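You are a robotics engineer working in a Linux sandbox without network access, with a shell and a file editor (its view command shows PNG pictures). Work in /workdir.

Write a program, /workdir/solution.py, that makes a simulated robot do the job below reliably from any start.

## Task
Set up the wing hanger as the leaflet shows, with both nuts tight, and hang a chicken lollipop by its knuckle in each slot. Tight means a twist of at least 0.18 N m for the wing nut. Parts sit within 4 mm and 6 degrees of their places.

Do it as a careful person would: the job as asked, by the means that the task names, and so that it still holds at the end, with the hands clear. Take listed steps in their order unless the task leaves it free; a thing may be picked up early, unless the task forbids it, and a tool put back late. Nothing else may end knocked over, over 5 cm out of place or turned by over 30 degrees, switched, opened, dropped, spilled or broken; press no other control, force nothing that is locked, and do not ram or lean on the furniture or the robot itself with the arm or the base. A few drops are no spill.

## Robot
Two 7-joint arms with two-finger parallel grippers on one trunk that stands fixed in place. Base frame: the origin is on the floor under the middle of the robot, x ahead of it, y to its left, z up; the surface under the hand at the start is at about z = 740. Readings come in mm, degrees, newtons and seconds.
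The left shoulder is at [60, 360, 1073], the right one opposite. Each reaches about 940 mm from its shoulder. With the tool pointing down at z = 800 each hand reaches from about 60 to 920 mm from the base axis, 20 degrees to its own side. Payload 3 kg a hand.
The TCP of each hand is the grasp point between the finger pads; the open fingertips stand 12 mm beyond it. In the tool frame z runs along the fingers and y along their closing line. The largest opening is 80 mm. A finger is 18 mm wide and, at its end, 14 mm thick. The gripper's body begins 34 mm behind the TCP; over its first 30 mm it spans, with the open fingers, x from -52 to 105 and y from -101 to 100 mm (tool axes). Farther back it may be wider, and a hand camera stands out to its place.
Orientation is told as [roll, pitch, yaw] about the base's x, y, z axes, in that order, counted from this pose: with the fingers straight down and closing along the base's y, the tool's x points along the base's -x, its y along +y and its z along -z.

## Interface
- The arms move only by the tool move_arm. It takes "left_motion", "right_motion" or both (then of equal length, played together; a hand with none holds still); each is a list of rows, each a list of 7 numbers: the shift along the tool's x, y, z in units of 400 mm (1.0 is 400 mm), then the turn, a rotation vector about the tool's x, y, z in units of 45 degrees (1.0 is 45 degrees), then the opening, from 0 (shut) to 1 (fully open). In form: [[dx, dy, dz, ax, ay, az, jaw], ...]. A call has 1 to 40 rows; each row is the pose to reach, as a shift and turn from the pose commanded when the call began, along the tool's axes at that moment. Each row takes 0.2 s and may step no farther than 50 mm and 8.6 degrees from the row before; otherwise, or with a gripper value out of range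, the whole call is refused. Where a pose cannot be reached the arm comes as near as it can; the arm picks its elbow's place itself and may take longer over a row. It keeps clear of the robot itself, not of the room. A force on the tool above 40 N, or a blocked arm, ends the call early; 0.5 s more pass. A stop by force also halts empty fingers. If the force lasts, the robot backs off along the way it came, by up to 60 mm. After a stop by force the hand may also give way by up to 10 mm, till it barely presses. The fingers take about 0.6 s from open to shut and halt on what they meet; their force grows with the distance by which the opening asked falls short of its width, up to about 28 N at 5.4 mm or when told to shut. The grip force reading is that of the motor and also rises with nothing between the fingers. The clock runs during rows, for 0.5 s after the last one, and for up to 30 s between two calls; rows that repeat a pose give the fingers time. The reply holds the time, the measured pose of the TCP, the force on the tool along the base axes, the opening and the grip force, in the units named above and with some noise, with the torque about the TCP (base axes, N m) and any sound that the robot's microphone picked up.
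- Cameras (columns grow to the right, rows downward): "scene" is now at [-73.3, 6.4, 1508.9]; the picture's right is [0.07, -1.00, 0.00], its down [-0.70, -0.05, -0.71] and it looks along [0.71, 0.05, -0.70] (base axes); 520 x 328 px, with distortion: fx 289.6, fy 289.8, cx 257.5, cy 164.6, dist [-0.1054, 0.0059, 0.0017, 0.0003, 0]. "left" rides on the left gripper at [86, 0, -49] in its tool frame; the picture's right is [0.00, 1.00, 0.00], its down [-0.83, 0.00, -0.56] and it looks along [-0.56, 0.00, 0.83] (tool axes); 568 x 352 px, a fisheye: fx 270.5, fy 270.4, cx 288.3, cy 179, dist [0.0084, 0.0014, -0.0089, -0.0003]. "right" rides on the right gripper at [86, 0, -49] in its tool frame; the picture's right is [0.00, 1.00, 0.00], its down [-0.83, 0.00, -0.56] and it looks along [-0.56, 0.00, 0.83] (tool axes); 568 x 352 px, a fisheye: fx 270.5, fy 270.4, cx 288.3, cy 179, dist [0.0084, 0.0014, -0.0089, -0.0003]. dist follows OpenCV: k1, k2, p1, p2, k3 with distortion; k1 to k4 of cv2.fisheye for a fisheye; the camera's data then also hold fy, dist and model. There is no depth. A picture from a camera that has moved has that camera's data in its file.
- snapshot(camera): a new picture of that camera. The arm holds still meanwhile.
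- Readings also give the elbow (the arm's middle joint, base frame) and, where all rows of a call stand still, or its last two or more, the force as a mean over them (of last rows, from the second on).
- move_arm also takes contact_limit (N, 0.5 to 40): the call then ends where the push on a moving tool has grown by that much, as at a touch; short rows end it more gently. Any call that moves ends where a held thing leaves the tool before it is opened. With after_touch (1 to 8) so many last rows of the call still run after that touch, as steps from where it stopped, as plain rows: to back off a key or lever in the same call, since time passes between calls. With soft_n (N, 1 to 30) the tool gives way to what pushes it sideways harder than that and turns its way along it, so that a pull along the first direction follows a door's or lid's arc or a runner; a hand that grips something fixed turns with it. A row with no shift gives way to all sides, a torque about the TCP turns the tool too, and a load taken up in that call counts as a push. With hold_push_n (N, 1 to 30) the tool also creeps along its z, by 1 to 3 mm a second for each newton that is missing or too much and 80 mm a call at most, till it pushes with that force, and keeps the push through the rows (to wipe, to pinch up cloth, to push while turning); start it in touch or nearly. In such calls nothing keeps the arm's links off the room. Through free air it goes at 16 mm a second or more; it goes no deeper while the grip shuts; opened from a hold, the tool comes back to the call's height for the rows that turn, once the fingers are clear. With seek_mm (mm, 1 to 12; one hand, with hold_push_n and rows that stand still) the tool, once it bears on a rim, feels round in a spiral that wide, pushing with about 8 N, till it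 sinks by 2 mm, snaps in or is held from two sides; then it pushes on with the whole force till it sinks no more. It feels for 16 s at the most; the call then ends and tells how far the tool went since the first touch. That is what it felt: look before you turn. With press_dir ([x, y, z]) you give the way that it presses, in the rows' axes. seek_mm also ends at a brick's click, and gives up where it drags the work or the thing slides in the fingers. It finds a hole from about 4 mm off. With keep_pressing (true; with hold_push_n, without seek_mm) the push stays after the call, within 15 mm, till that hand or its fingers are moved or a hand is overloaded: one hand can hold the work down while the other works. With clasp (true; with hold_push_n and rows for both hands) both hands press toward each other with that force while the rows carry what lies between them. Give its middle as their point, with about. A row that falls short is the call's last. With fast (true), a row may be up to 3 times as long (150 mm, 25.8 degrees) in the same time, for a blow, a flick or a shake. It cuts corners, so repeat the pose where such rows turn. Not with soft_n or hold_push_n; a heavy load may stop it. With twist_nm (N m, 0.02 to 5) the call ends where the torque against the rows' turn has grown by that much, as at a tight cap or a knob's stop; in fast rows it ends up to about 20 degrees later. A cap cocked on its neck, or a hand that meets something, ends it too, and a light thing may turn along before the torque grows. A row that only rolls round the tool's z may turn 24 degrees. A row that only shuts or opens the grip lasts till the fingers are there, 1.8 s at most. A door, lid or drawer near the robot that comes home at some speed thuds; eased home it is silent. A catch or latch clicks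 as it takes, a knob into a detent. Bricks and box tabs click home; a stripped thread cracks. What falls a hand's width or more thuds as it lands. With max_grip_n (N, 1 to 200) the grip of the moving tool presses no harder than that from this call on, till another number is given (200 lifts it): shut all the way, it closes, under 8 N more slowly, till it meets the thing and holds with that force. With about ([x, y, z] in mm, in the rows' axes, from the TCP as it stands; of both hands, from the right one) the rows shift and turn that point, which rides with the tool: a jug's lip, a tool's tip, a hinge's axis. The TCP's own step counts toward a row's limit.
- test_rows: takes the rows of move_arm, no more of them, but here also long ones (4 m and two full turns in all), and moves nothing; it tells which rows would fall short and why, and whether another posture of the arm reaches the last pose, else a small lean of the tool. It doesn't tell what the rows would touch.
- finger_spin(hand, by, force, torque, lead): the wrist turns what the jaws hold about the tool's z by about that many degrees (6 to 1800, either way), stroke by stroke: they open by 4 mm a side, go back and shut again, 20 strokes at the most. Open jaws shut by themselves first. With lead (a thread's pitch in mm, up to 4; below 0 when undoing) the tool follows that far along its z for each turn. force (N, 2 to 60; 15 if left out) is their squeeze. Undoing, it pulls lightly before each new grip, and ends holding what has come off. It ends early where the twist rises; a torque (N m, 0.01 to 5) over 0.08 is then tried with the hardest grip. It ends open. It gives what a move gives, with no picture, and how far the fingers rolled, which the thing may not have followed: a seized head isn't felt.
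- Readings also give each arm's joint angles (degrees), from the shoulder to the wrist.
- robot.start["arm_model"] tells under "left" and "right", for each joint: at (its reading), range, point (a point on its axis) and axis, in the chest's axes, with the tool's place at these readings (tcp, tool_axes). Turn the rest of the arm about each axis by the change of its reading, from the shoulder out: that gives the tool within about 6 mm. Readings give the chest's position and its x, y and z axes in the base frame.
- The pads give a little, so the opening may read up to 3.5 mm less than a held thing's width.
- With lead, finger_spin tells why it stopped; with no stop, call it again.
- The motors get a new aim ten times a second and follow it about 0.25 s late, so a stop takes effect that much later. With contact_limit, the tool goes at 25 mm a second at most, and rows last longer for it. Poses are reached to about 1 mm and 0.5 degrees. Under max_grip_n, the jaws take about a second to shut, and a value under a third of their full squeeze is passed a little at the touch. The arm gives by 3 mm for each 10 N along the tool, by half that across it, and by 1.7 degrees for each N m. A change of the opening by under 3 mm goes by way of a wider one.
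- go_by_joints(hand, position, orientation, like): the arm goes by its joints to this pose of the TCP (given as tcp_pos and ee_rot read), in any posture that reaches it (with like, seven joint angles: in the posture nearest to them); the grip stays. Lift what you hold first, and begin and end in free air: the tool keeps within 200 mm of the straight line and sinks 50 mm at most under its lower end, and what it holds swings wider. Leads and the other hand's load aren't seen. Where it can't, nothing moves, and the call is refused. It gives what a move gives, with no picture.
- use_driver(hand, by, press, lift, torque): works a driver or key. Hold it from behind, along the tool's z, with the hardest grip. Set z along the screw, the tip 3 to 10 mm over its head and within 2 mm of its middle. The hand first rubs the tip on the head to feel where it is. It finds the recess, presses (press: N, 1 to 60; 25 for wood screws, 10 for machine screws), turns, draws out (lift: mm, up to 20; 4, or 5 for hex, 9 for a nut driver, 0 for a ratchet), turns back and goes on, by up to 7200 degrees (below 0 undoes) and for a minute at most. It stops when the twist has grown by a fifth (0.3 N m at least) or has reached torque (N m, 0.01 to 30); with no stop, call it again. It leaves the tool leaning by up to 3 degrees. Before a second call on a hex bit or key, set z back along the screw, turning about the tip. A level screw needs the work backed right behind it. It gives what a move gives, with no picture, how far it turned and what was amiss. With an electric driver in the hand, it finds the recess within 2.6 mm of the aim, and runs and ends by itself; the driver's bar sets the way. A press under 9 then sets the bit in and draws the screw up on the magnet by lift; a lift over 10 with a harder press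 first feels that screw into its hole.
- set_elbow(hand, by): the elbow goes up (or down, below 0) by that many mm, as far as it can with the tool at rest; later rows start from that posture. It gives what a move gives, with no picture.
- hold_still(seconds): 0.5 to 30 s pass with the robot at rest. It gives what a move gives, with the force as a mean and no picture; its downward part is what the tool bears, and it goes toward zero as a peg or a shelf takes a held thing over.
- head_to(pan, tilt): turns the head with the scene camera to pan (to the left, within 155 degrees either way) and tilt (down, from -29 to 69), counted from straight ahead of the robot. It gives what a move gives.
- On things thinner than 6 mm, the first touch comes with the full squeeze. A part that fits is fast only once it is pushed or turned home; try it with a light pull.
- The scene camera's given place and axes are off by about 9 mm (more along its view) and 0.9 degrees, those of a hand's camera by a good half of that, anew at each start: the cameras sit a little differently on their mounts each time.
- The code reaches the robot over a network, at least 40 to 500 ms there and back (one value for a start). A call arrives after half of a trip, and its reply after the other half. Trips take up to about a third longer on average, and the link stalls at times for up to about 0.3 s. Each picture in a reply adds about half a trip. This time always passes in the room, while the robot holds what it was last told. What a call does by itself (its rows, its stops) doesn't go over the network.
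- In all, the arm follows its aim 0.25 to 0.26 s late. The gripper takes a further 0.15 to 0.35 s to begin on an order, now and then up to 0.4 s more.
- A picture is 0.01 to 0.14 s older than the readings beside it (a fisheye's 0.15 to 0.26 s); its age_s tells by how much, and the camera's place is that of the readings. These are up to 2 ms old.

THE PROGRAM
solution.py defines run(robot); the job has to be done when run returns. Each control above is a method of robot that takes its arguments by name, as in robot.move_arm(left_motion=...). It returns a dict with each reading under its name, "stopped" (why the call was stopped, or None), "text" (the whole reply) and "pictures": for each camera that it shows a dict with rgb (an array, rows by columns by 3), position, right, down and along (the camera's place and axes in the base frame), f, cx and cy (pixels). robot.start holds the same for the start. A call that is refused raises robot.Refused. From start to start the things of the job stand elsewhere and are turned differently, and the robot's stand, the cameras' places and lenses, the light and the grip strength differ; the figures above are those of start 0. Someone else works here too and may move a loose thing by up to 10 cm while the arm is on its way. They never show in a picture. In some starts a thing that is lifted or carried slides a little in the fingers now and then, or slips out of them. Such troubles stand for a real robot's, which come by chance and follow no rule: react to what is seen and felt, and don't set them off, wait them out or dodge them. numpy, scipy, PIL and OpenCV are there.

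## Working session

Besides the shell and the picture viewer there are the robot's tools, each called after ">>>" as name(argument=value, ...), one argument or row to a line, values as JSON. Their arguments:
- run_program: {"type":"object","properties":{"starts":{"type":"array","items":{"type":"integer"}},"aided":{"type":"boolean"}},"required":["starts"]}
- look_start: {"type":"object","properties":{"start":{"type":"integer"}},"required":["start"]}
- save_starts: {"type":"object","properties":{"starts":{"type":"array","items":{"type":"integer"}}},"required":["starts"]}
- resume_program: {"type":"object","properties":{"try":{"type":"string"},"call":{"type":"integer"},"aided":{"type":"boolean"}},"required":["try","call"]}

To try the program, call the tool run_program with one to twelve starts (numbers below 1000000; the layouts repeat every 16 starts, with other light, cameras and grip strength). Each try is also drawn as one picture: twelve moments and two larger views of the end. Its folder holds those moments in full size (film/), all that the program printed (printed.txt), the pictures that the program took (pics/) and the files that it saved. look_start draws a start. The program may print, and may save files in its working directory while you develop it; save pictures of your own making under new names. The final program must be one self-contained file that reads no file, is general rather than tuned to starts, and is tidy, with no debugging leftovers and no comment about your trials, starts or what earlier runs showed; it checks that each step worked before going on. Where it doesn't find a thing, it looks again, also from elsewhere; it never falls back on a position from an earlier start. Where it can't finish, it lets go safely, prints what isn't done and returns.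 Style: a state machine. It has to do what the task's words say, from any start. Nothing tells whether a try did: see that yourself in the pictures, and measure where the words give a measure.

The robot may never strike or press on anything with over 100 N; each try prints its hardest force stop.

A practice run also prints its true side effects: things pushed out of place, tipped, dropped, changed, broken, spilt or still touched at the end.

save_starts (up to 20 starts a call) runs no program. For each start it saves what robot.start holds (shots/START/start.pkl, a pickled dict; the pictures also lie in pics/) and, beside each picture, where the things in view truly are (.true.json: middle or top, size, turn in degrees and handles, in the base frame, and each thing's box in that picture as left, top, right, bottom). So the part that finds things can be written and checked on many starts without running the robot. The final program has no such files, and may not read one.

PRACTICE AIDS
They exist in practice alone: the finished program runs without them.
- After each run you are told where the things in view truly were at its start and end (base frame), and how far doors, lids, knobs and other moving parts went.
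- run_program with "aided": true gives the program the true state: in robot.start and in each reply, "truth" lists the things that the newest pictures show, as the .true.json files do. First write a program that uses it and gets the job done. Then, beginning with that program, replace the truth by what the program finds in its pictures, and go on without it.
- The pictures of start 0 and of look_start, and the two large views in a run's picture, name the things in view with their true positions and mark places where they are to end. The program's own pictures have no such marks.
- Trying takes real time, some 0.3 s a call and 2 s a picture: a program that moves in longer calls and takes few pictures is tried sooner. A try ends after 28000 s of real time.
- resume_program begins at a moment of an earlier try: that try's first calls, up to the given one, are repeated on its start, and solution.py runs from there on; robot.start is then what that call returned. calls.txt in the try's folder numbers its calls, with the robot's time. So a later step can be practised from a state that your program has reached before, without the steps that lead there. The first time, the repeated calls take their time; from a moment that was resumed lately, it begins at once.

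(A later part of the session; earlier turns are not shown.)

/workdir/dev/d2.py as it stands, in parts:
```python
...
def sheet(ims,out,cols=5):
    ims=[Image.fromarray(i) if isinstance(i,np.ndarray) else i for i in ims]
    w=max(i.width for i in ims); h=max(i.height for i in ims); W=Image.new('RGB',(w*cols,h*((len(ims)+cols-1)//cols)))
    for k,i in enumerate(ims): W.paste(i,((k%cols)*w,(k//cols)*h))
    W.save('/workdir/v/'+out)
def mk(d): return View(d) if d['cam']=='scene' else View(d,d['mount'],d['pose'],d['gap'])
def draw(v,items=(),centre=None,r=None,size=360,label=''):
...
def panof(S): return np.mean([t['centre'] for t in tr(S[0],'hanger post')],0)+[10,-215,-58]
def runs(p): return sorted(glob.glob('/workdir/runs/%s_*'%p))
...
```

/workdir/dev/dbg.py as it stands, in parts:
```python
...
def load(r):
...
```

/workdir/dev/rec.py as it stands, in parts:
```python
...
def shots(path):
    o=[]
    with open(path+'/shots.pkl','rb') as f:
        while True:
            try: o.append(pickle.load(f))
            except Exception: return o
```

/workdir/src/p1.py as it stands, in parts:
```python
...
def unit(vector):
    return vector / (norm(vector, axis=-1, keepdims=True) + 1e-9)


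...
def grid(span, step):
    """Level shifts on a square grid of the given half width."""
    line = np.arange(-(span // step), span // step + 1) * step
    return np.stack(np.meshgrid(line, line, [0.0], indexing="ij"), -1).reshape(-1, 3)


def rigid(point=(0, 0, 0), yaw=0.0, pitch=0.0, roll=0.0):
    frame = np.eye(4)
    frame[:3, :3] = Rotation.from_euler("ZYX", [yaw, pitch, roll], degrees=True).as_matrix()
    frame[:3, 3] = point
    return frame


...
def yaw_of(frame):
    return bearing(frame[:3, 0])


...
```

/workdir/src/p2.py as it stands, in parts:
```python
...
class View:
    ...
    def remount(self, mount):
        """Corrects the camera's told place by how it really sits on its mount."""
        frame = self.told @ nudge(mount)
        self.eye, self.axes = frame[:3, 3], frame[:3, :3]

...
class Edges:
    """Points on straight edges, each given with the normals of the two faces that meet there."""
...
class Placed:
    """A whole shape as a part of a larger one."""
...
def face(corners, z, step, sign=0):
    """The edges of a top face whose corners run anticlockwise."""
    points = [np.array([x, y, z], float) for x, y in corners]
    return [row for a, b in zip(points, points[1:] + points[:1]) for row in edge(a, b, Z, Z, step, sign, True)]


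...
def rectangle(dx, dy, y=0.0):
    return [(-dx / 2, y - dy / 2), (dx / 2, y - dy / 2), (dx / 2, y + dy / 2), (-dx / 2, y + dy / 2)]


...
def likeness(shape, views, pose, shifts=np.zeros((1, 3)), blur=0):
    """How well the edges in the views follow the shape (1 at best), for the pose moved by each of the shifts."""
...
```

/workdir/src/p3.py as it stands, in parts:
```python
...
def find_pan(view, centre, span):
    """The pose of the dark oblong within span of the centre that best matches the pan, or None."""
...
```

View /workdir/v/a.png

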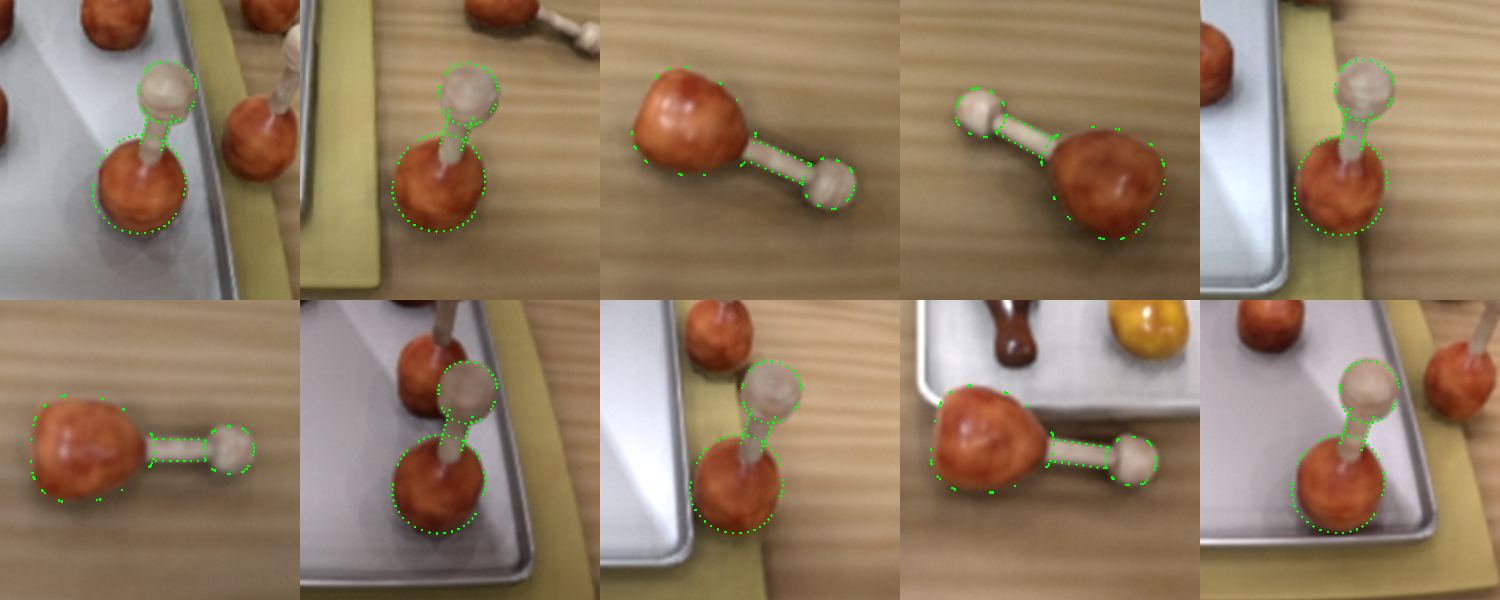

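```bash
cd /workdir; cat >> dev/d2.py <<'E'
def scatter(pts,label,size=400):
    im=Image.new('RGB',(size,size),'white'); D=ImageDraw.Draw(im); X=np.array([p[:2] for p in pts],float); lo,hi=X.min(0),X.max(0)
    f=lambda p:(30+(p[0]-lo[0])/(hi[0]-lo[0])*(size-45),size-25-(p[1]-lo[1])/(hi[1]-lo[1])*(size-45))
    for k in range(6):
        v=lo+(hi-lo)*k/5; x,y=f(v); D.line([x,15,x,size-20],fill='#eee'); D.line([25,y,size,y],fill='#eee'); D.text((x-10,size-15),'%.2f'%v[0],fill='black'); D.text((0,y-5),'%.2f'%v[1],fill='black')
    for p in pts: x,y=f(p); D.ellipse([x-2,y-2,x+2,y+2],fill=p[2])
    D.text((40,2),label,fill='black'); return im
E
cat > dev/t15.py <<'E'
from d2 import *
C=sum((pickle.load(open('/tmp/c%d.pkl'%i,'rb')) for i in(0,1)),[]); A=[[] for _ in range(6)]
for c in sorted(C,key=lambda c:c['ok']):
    col=('green' if c['up'] else 'blue') if c['ok'] else 'red'
    if c['kind']=='nut':
        w=lambda t:t[...,1]+t[...,2]; o=w(c['out']); i=w(c['ins'])
        A[0].append((c['s'],(np.percentile(o,25,axis=1)-np.median(i,1)).mean(),col)); A[1].append((np.median(i),np.percentile(o,25),col)); A[2].append((np.median(c['ins'][...,1]),np.median(c['ins'][...,2]),col))
    else:
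        i=c['ins']; me=np.median(i[:,:6],(0,1)); kn=np.median(i[:,6:],(0,1))
        A[3].append((c['s'],me[1]-kn[1],col)); A[4].append((me[1],me[2],col)); A[5].append((min(c['parts']),me[1]-i[:,6:,1].mean(0).max(),col))
sheet([scatter(a,l) for a,l in zip(A,['nut like / grey contrast','in chroma / out chroma','red / yellow','lol like / red diff','meat red / yellow','min part / min red diff'])],'a.png',3)
E
python3 dev/t15.py
```

```text
(no output)
```

View /workdir/v/a.png

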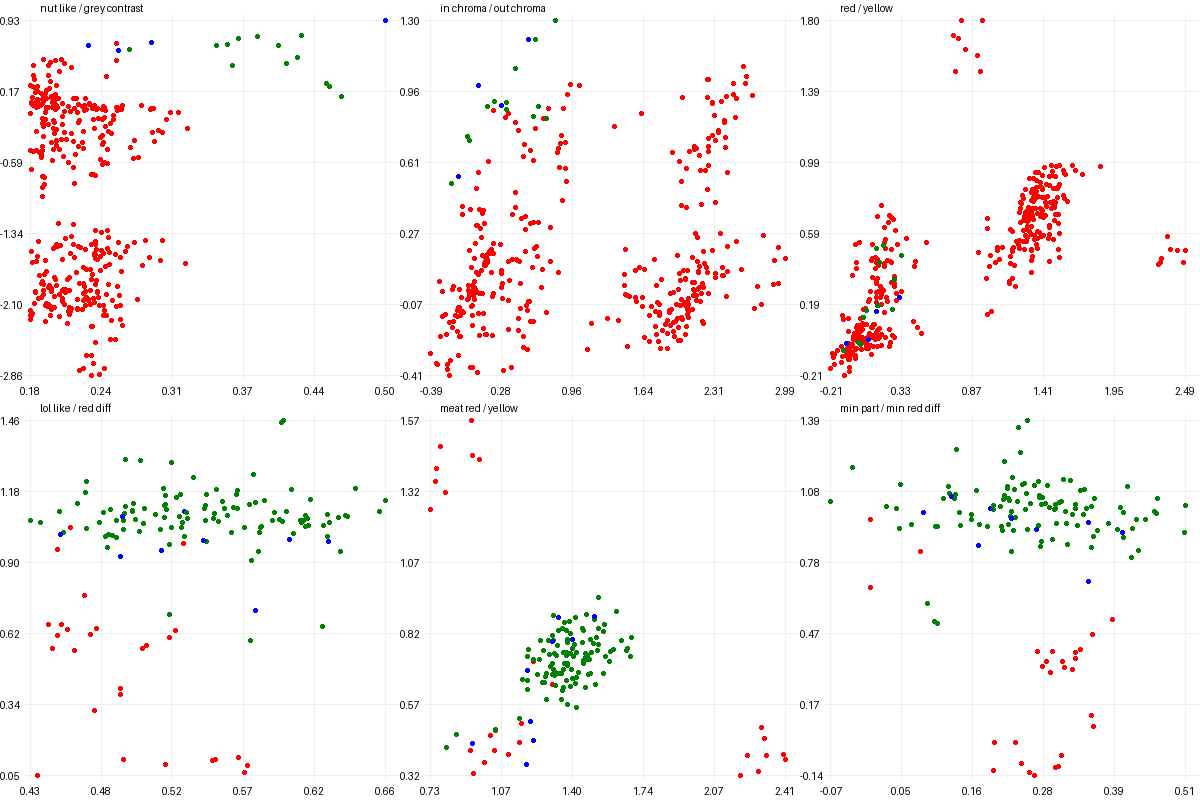

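```bash
cd /workdir; cat > dev/t15.py <<'E'
from d2 import *
C=sum((pickle.load(open('/tmp/c%d.pkl'%i,'rb')) for i in(0,1)),[])
for W in ([0,1,1],[-.5,1,1],[-1,1,1],[-1,1,0]):
  R=[]
  for c in C:
    if c['kind']!='nut':
        i=c['ins']@W; R.append((round(float(np.percentile(i[:,:6],75)-np.median(i[:,6:],1).mean()),2),c['ok'],round(float(c['s']),2),c['run'],c['pos'].round().tolist(),c['up'],int(c['e'])))
  print(W,'TP',sorted(r[0] for r in R if r[1])[:8],'FP',sorted((r[0] for r in R if not r[1]),reverse=True)[:9])
print(sorted((r for r in R if not r[1]),reverse=True)[:4])
R=[]
for c in C:
    if c['kind']=='nut':
        o=c['out']@[0,1,1]; i=c['ins']@[0,1,1]; g=(np.percentile(o,25,axis=1)-np.median(i,1)).mean(); R.append((round(float(c['s']+.2*min(g,.6)),2),c['ok'],round(float(c['s']),2),c['rank'],c['run'],c['pos'].round().tolist(),bool(c['up']),int(c['e'])))
print(sorted(r for r in R if r[1])[:5]); print(*sorted((r for r in R if not r[1]),reverse=True)[:6],sep='\n')
E
python3 dev/t15.py
```

```text
[0, 1, 1] TP [1.17, 1.4, 1.41, 1.45, 1.48, 1.51, 1.51, 1.51] FP [2.31, 1.43, 1.31, 1.18, 1.17, 1.12, 1.11, 1.09, 1.09]
[-0.5, 1, 1] TP [1.44, 1.54, 1.64, 1.64, 1.71, 1.71, 1.71, 1.72] FP [3.01, 1.6, 1.56, 1.38, 1.36, 1.35, 1.35, 1.29, 1.27]
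[-1, 1, 1] TP [1.43, 1.54, 1.6, 1.63, 1.64, 1.71, 1.84, 1.98] FP [3.73, 1.84, 1.77, 1.58, 1.55, 1.55, 1.53, 1.5, 1.49]
[-1, 1, 0] TP [0.89, 0.93, 1.04, 1.07, 1.1, 1.32, 1.33, 1.41] FP [3.08, 1.58, 1.29, 1.18, 1.16, 1.15, 1.14, 1.11, 1.11]
[(3.08, np.False_, 0.46, '19', [-48.0, -230.0, 768.0], np.False_, 40), (1.58, np.False_, 0.53, '21', [-45.0, -403.0, 758.0], np.False_, 38), (1.29, np.False_, 0.45, '21', [-41.0, -406.0, 758.0], np.False_, 37), (1.18, np.False_, 0.45, '25', [114.0, -446.0, 752.0], np.False_, 172)]
[(0.35, np.True_, 0.23, 4, '16', [-114.0, 398.0, 747.0], False, 0), (0.38, np.True_, 0.26, 8, '31', [-136.0, 395.0, 748.0], False, 0), (0.39, np.True_, 0.27, 7, '16', [-188.0, 222.0, 760.0], True, 1), (0.41, np.True_, 0.29, 8, '25', [-161.0, 403.0, 749.0], False, 2), (0.45, np.True_, 0.36, 2, '26', [-125.0, 279.0, 760.0], True, 0)]
(0.38, np.False_, 0.26, 11, '30', [-187.0, -335.0, 759.0], False, 550)
(0.36, np.False_, 0.26, 1, '18', [-55.0, 209.0, 761.0], False, 112)
(0.31, np.False_, 0.25, 9, '18', [-86.0, -501.0, 754.0], False, 704)
(0.31, np.False_, 0.21, 1, '30', [-56.0, 209.0, 760.0], False, 182)
(0.31, np.False_, 0.21, 1, '19', [-55.0, 209.0, 761.0], False, 146)
(0.3, np.False_, 0.31, 0, '30', [61.0, -570.0, 751.0], False, 837)
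```

```bash
cd /workdir; cat > dev/t15.py <<'E'
from d2 import *
np.set_printoptions(precision=2)
C=sum((pickle.load(open('/tmp/c%d.pkl'%i,'rb')) for i in(0,1)),[])
L=[c for c in C if c['kind']!='nut']
for nm,G in (('true',[c for c in L if c['ok']]),('brown',[c for c in L if abs(c['pos'][1]+446)<6 and c['pos'][0]>100]),('red',[c for c in L if abs(c['pos'][1]+574)<6]),('yellow',[c for c in L if abs(c['pos'][1]+508)<6 and c['pos'][0]>50])):
    for part,sl in(('meat',slice(0,6)),('bone',slice(6,8)),('knuckle',slice(8,10))):
        X=np.array([np.median(c['ins'][:,sl],(0,1)) for c in G]); print(nm,len(G),part,X.min(0),np.median(X,0),X.max(0))
    X=np.array([(c['ins'][:,8:,0]).mean()/np.percentile(c['ins'][:,:6,0],25) for c in G]); print('   ratio',X.min(),X.max())
E
python3 dev/t15.py
```

```text
true 117 meat [1.68 0.81 0.35] [2.15 1.38 0.74] [2.62 1.69 0.95]
true 117 bone [1.51 0.14 0.12] [2.49 0.36 0.26] [3.17 0.64 0.58]
true 117 knuckle [1.74 0.06 0.06] [3.04 0.27 0.17] [3.41 0.48 0.27]
   ratio 0.9396452 1.7483233
brown 8 meat [1.54 0.94 0.32] [1.68 1.04 0.42] [1.84 1.16 0.5 ]
brown 8 bone [ 2.16  0.3  -0.07] [2.24 0.36 0.01] [2.41 0.48 0.08]
brown 8 knuckle [1.71 0.52 0.02] [1.84 0.55 0.08] [2.   0.74 0.15]
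   ratio 1.1244615 1.2299147
red 8 meat [1.8  2.2  0.32] [1.88 2.31 0.39] [2.04 2.41 0.48]
red 8 bone [1.76 1.72 0.08] [1.96 1.83 0.16] [2.11 2.01 0.31]
red 8 knuckle [ 1.62  1.42 -0.01] [1.96 1.75 0.13] [2.1  2.1  0.24]
   ratio 0.94868207 1.1272032
yellow 8 meat [2.09 0.73 1.26] [2.28 0.8  1.42] [2.36 0.97 1.57]
yellow 8 bone [2.15 0.75 1.49] [2.25 0.85 1.67] [2.38 0.97 1.78]
yellow 8 knuckle [2.36 0.6  1.39] [2.52 0.66 1.72] [2.69 0.81 1.93]
   ratio 1.1092116 1.188172
```

```bash
cd /workdir; cat > dev/t16.py <<'E'
from d2 import *
def leaf(W,H,lean): return [Placed([Edges(face(rectangle(H,W),0,14,-1))],rigid(pitch=-lean)@rigid((H/2,0,0)))]
D=[];ims=[]
for r in runs('016'):
    S=shots(r); P=panof(S); v=mk(S[0]); p0=find_pan(v,np.array([650,0,750.]),330)
    pan,c=fit(PAN_SHAPE,[v],p0,[1e-3]*3+[0,0,0,8,8,8,1,1,1]); 
    # aim the camera so that the pan lies where it is
    a,b=(unit((p-v.eye)@v.axes) for p in(P,p0[:3,3])); v.remount(np.r_[0,0,0,np.degrees(np.cross(b,a))]); pan,c=fit(PAN_SHAPE,[v],rigid(P),[10,10,0,0,0,3]); 
    sh=leaf(390,276,75); best=(0,None); t0=time.time(); shifts=grid(130,6)
    for yaw in range(-24,25,3):
        p=rigid(P+[170,50,-10],yaw); s=likeness(sh,[v],p,shifts,1.5)
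        if s.max()>best[0]: best=(s.max(),rigid(shifts[s.argmax()])@p)
    V=[v]+[mk(d) for d in S if d['tag']=='cal'][::7]
    p,_=fit(sh,V[:1],best[1],[15,15,0,0,0,5],(8,6,4,3,2)); D.append([V,p]); print(r[-2:],pan[:3,3]-P,round(best[0],2),p[:3,3]-P,round(yaw_of(p),1),round(time.time()-t0,1))
q=np.array([390,276,75.])
def cost(q):
    sh=leaf(*q); return -np.mean([likeness(sh,V[:1],fit(sh,V[:1],p,[15,15,0,0,0,5],(8,5,3,2))[0],blur=1)[0] for V,p in D])
for st in(4,2,1):
    for k in(0,1,2):
        f=[cost(q+np.eye(3)[k]*st*j*(1,1,.5)[k]) for j in(-2,-1,0,1,2)]; q[k]+=st*(np.argmin(f)-2)*(1,1,.5)[k]
    print(q,min(f))
sh=leaf(*q)
for V,p in D[:3]:
    p=fit(sh,V[:1],p,[15,15,0,0,0,5],(8,5,3,2))[0]; ims+=[draw(v,[(sh,p)]) for v in V[:2]]
sheet(ims[::2]+ims[1::2],'a.png',3)
E
python3 dev/t16.py
```

```text
16 [ 0.1 -0.   0. ] 0.4 [176.  -54.4 -10. ] 13.5 1.3
18 [0.1 0.1 0. ] 0.4 [158.4  33.9 -10. ] -9.5 0.4
19 [-0.  -0.2  0. ] 0.38 [177.4  35.1 -10. ] -2.8 0.4
21 [0.1 0.1 0. ] 0.39 [109. -46. -10.] 7.2 0.5
25 [0.5 0.  0. ] 0.34 [161.7  52.9 -10. ] 1.4 0.9
26 [-0.8 -0.5  0. ] 0.35 [ 92.2 -18.3 -10. ] -0.7 2.3
30 [-0.1 -1.5  0. ] 0.37 [155.4  67.2 -10. ] 1.0 3.8
31 [-0.2  0.2  0. ] 0.37 [142.2 -14.7 -10. ] -1.8 0.8
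[398. 280.  77.] -0.4555007930828187
[402. 282.  76.] -0.47336585701310263
[404. 281.  75.] -0.47941526305702487
```

View /workdir/v/a.png

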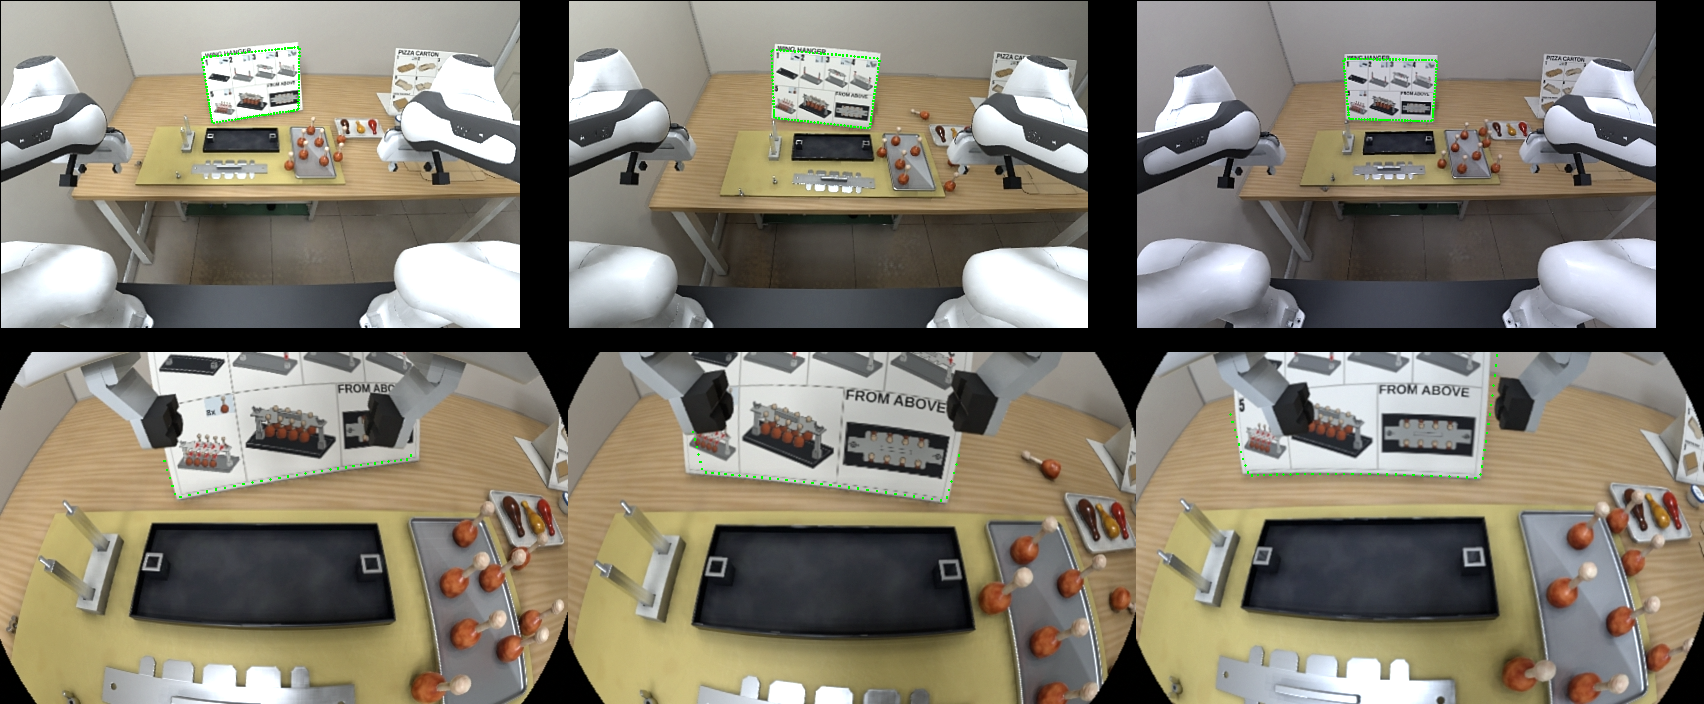

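```bash
cd /workdir; sed -i 's/leaf(390,276,75)/leaf(420,315,74)/; s/q=np.array(\[390,276,75.\])/q=np.array([420,315,74.])/; s/likeness(sh,V\[:1\],fit(sh,V\[:1\],p/likeness(sh,V,fit(sh,V,p/; s/for st in(4,2,1)/for st in(4,4,2,1)/; s/for V,p in D\[:3\]/for V,p in (D[1],D[3],D[5])/' dev/t16.py; python3 dev/t16.py
```

```text
16 [ 0.1 -0.   0. ] 0.46 [166.8 -73.6 -10. ] 19.0 1.1
18 [0.1 0.1 0. ] 0.43 [149.2  53.5 -10. ] -16.9 0.5
19 [-0.  -0.2  0. ] 0.45 [177.9  49.5 -10. ] -2.8 0.6
21 [0.1 0.1 0. ] 0.45 [110.7 -31.2 -10. ] 6.3 1.5
25 [0.5 0.  0. ] 0.46 [161.3  66.9 -10. ] 1.5 1.4
26 [-0.8 -0.5  0. ] 0.51 [163.7 -27.  -10. ] 8.5 1.8
30 [-0.1 -1.5  0. ] 0.43 [155.2  81.2 -10. ] 1.0 0.9
31 [-0.2  0.2  0. ] 0.48 [134.2   2.6 -10. ] -5.5 0.6
[412. 307.  70.] -0.5685390817422358
[412. 303.  66.] -0.5882883990492882
[416. 303.  64.] -0.6028516478091555
[417. 303.  63.] -0.606743398046757
```

View /workdir/v/a.png

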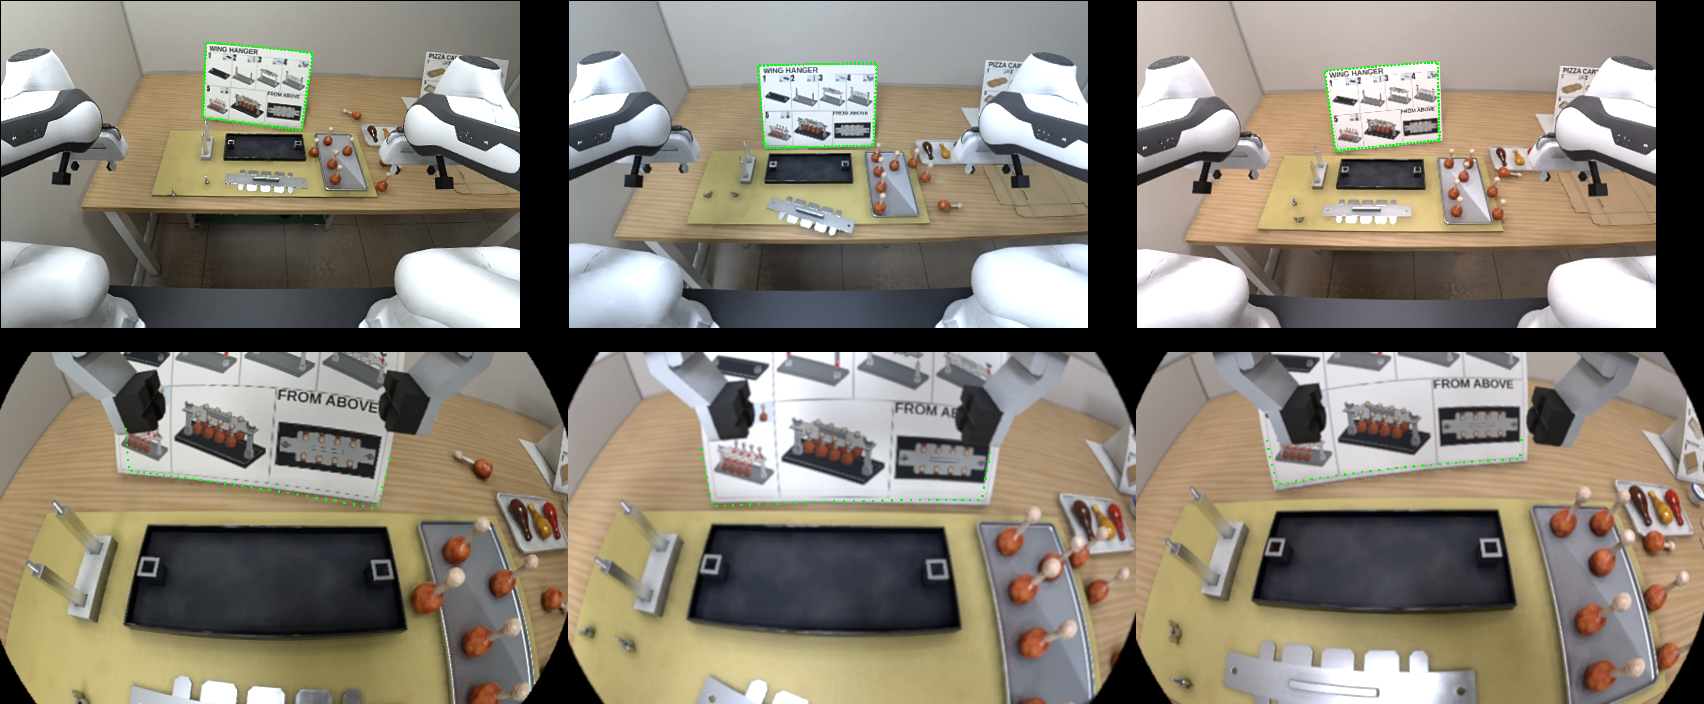

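```bash
cd /workdir; for r in 012_start1 012_start3 012_start6 013_start4 013_start7 013_start8 013_start11; do echo $r; grep -E " touch | seated |stroke [01] |^\('wing nut'|nut over off" runs/$r/log.txt | awk '/stroke 0/{n=2} /wing nut/{if(n-->0)print;next} /stroke 1/{next} {print}' | sed -E 's/ T \[[^]]*\]//; s/>>.*//; s/np.float64//g' | cut -c1-105 | grep -vE "seated .*, (84[12]|87[23])\.[0-9]," ; done
```

```text
012_start1
012_start3
012_start6
013_start4
013_start7
189s nut over off [  0.    0.1 -13. ] yaw 0.0 tilt 0 gap 3.1 F [ 0.1 -0.7  0.2]
194s touch r [730.2, -115.7, 887.5, 0.2, -0.1, 0.1] F [-0.2, 0.8, -0.4] gap 3.1 44.8 
196s stroke 0 r [729.3, -115.3, 887.3, -89.5, 0.0, 0.1] F [0.4, -0.2, -3.0] gap 3.1 45.0
('wing nut', [730.0, -115.0, 874.0], -90.0, 0, [864.0, 884.0])
('wing nut', [730.0, -115.0, 873.0], 91.0, 0, [863.0, 883.0])
361s nut over off [  0.8   0.2 -12.8] yaw -180.0 tilt 0 gap 3.2 F [-0.8 -0.1 -0.6]
367s touch l [730.3, 136.6, 893.2, 0.0, 0.1, 0.0] F [-1.0, 0.1, 0.3] gap 3.2 45.3 
013_start8
158s nut over off [  0.6   0.1 -13.5] yaw 0.0 tilt 1 gap 3.4 F [-0.1 -0.5 -0.7]
162s touch l [680.2, -64.7, 887.7, -0.3, 0.2, -0.1] F [0.0, -0.4, 0.9] gap 3.3 35.5 
164s stroke 0 l [680.0, -64.4, 887.5, -89.2, -0.1, 0.1] F [0.5, -0.2, -2.0] gap 3.3 35.9
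('wing nut', [680.0, -65.0, 874.0], -89.0, 0, [864.0, 884.0])
('wing nut', [680.0, -65.0, 873.0], 91.0, 0, [863.0, 883.0])
325s nut over off [  -0.6 -250.   -48.4] yaw -38.0 tilt 0 gap 0.0 F [-0.8  0.3  0.2]
331s touch l [681.6, 434.6, 880.8, -0.2, 0.0, 0.2] F [-0.4, 0.0, -0.2] gap 0.0 23.9
013_start11
221s nut over off [  0.   -0.3 -13.5] yaw 180.0 tilt 1 gap 3.5 F [-0.3  0.  -0.2]
229s touch r [729.9, -65.5, 887.4, 0.3, 0.1, -0.2] F [0.2, 0.1, -0.5] gap 3.5 37.8 
230s stroke 0 r [729.0, -65.2, 887.1, -90.5, 0.2, -0.3] F [1.0, -1.0, 0.9] gap 3.5 38.5
('wing nut', [730.0, -65.0, 874.0], 90.0, 0, [864.0, 884.0])
('wing nut', [730.0, -65.0, 873.0], -90.0, 0, [863.0, 883.0])
429s nut over off [ -1.   -0.3 -13.3] yaw 0.0 tilt 0 gap 3.0 F [0.1 0.9 0.6]
438s touch l [729.8, 183.8, 887.3, 0.3, 0.0, 0.2] F [0.0, 0.9, -0.7] gap 3.0 38.4 grep: runs/012_start1/log.txt: No such file or directory
grep: runs/012_start3/log.txt: No such file or directory
grep: runs/012_start6/log.txt: No such file or directory
```

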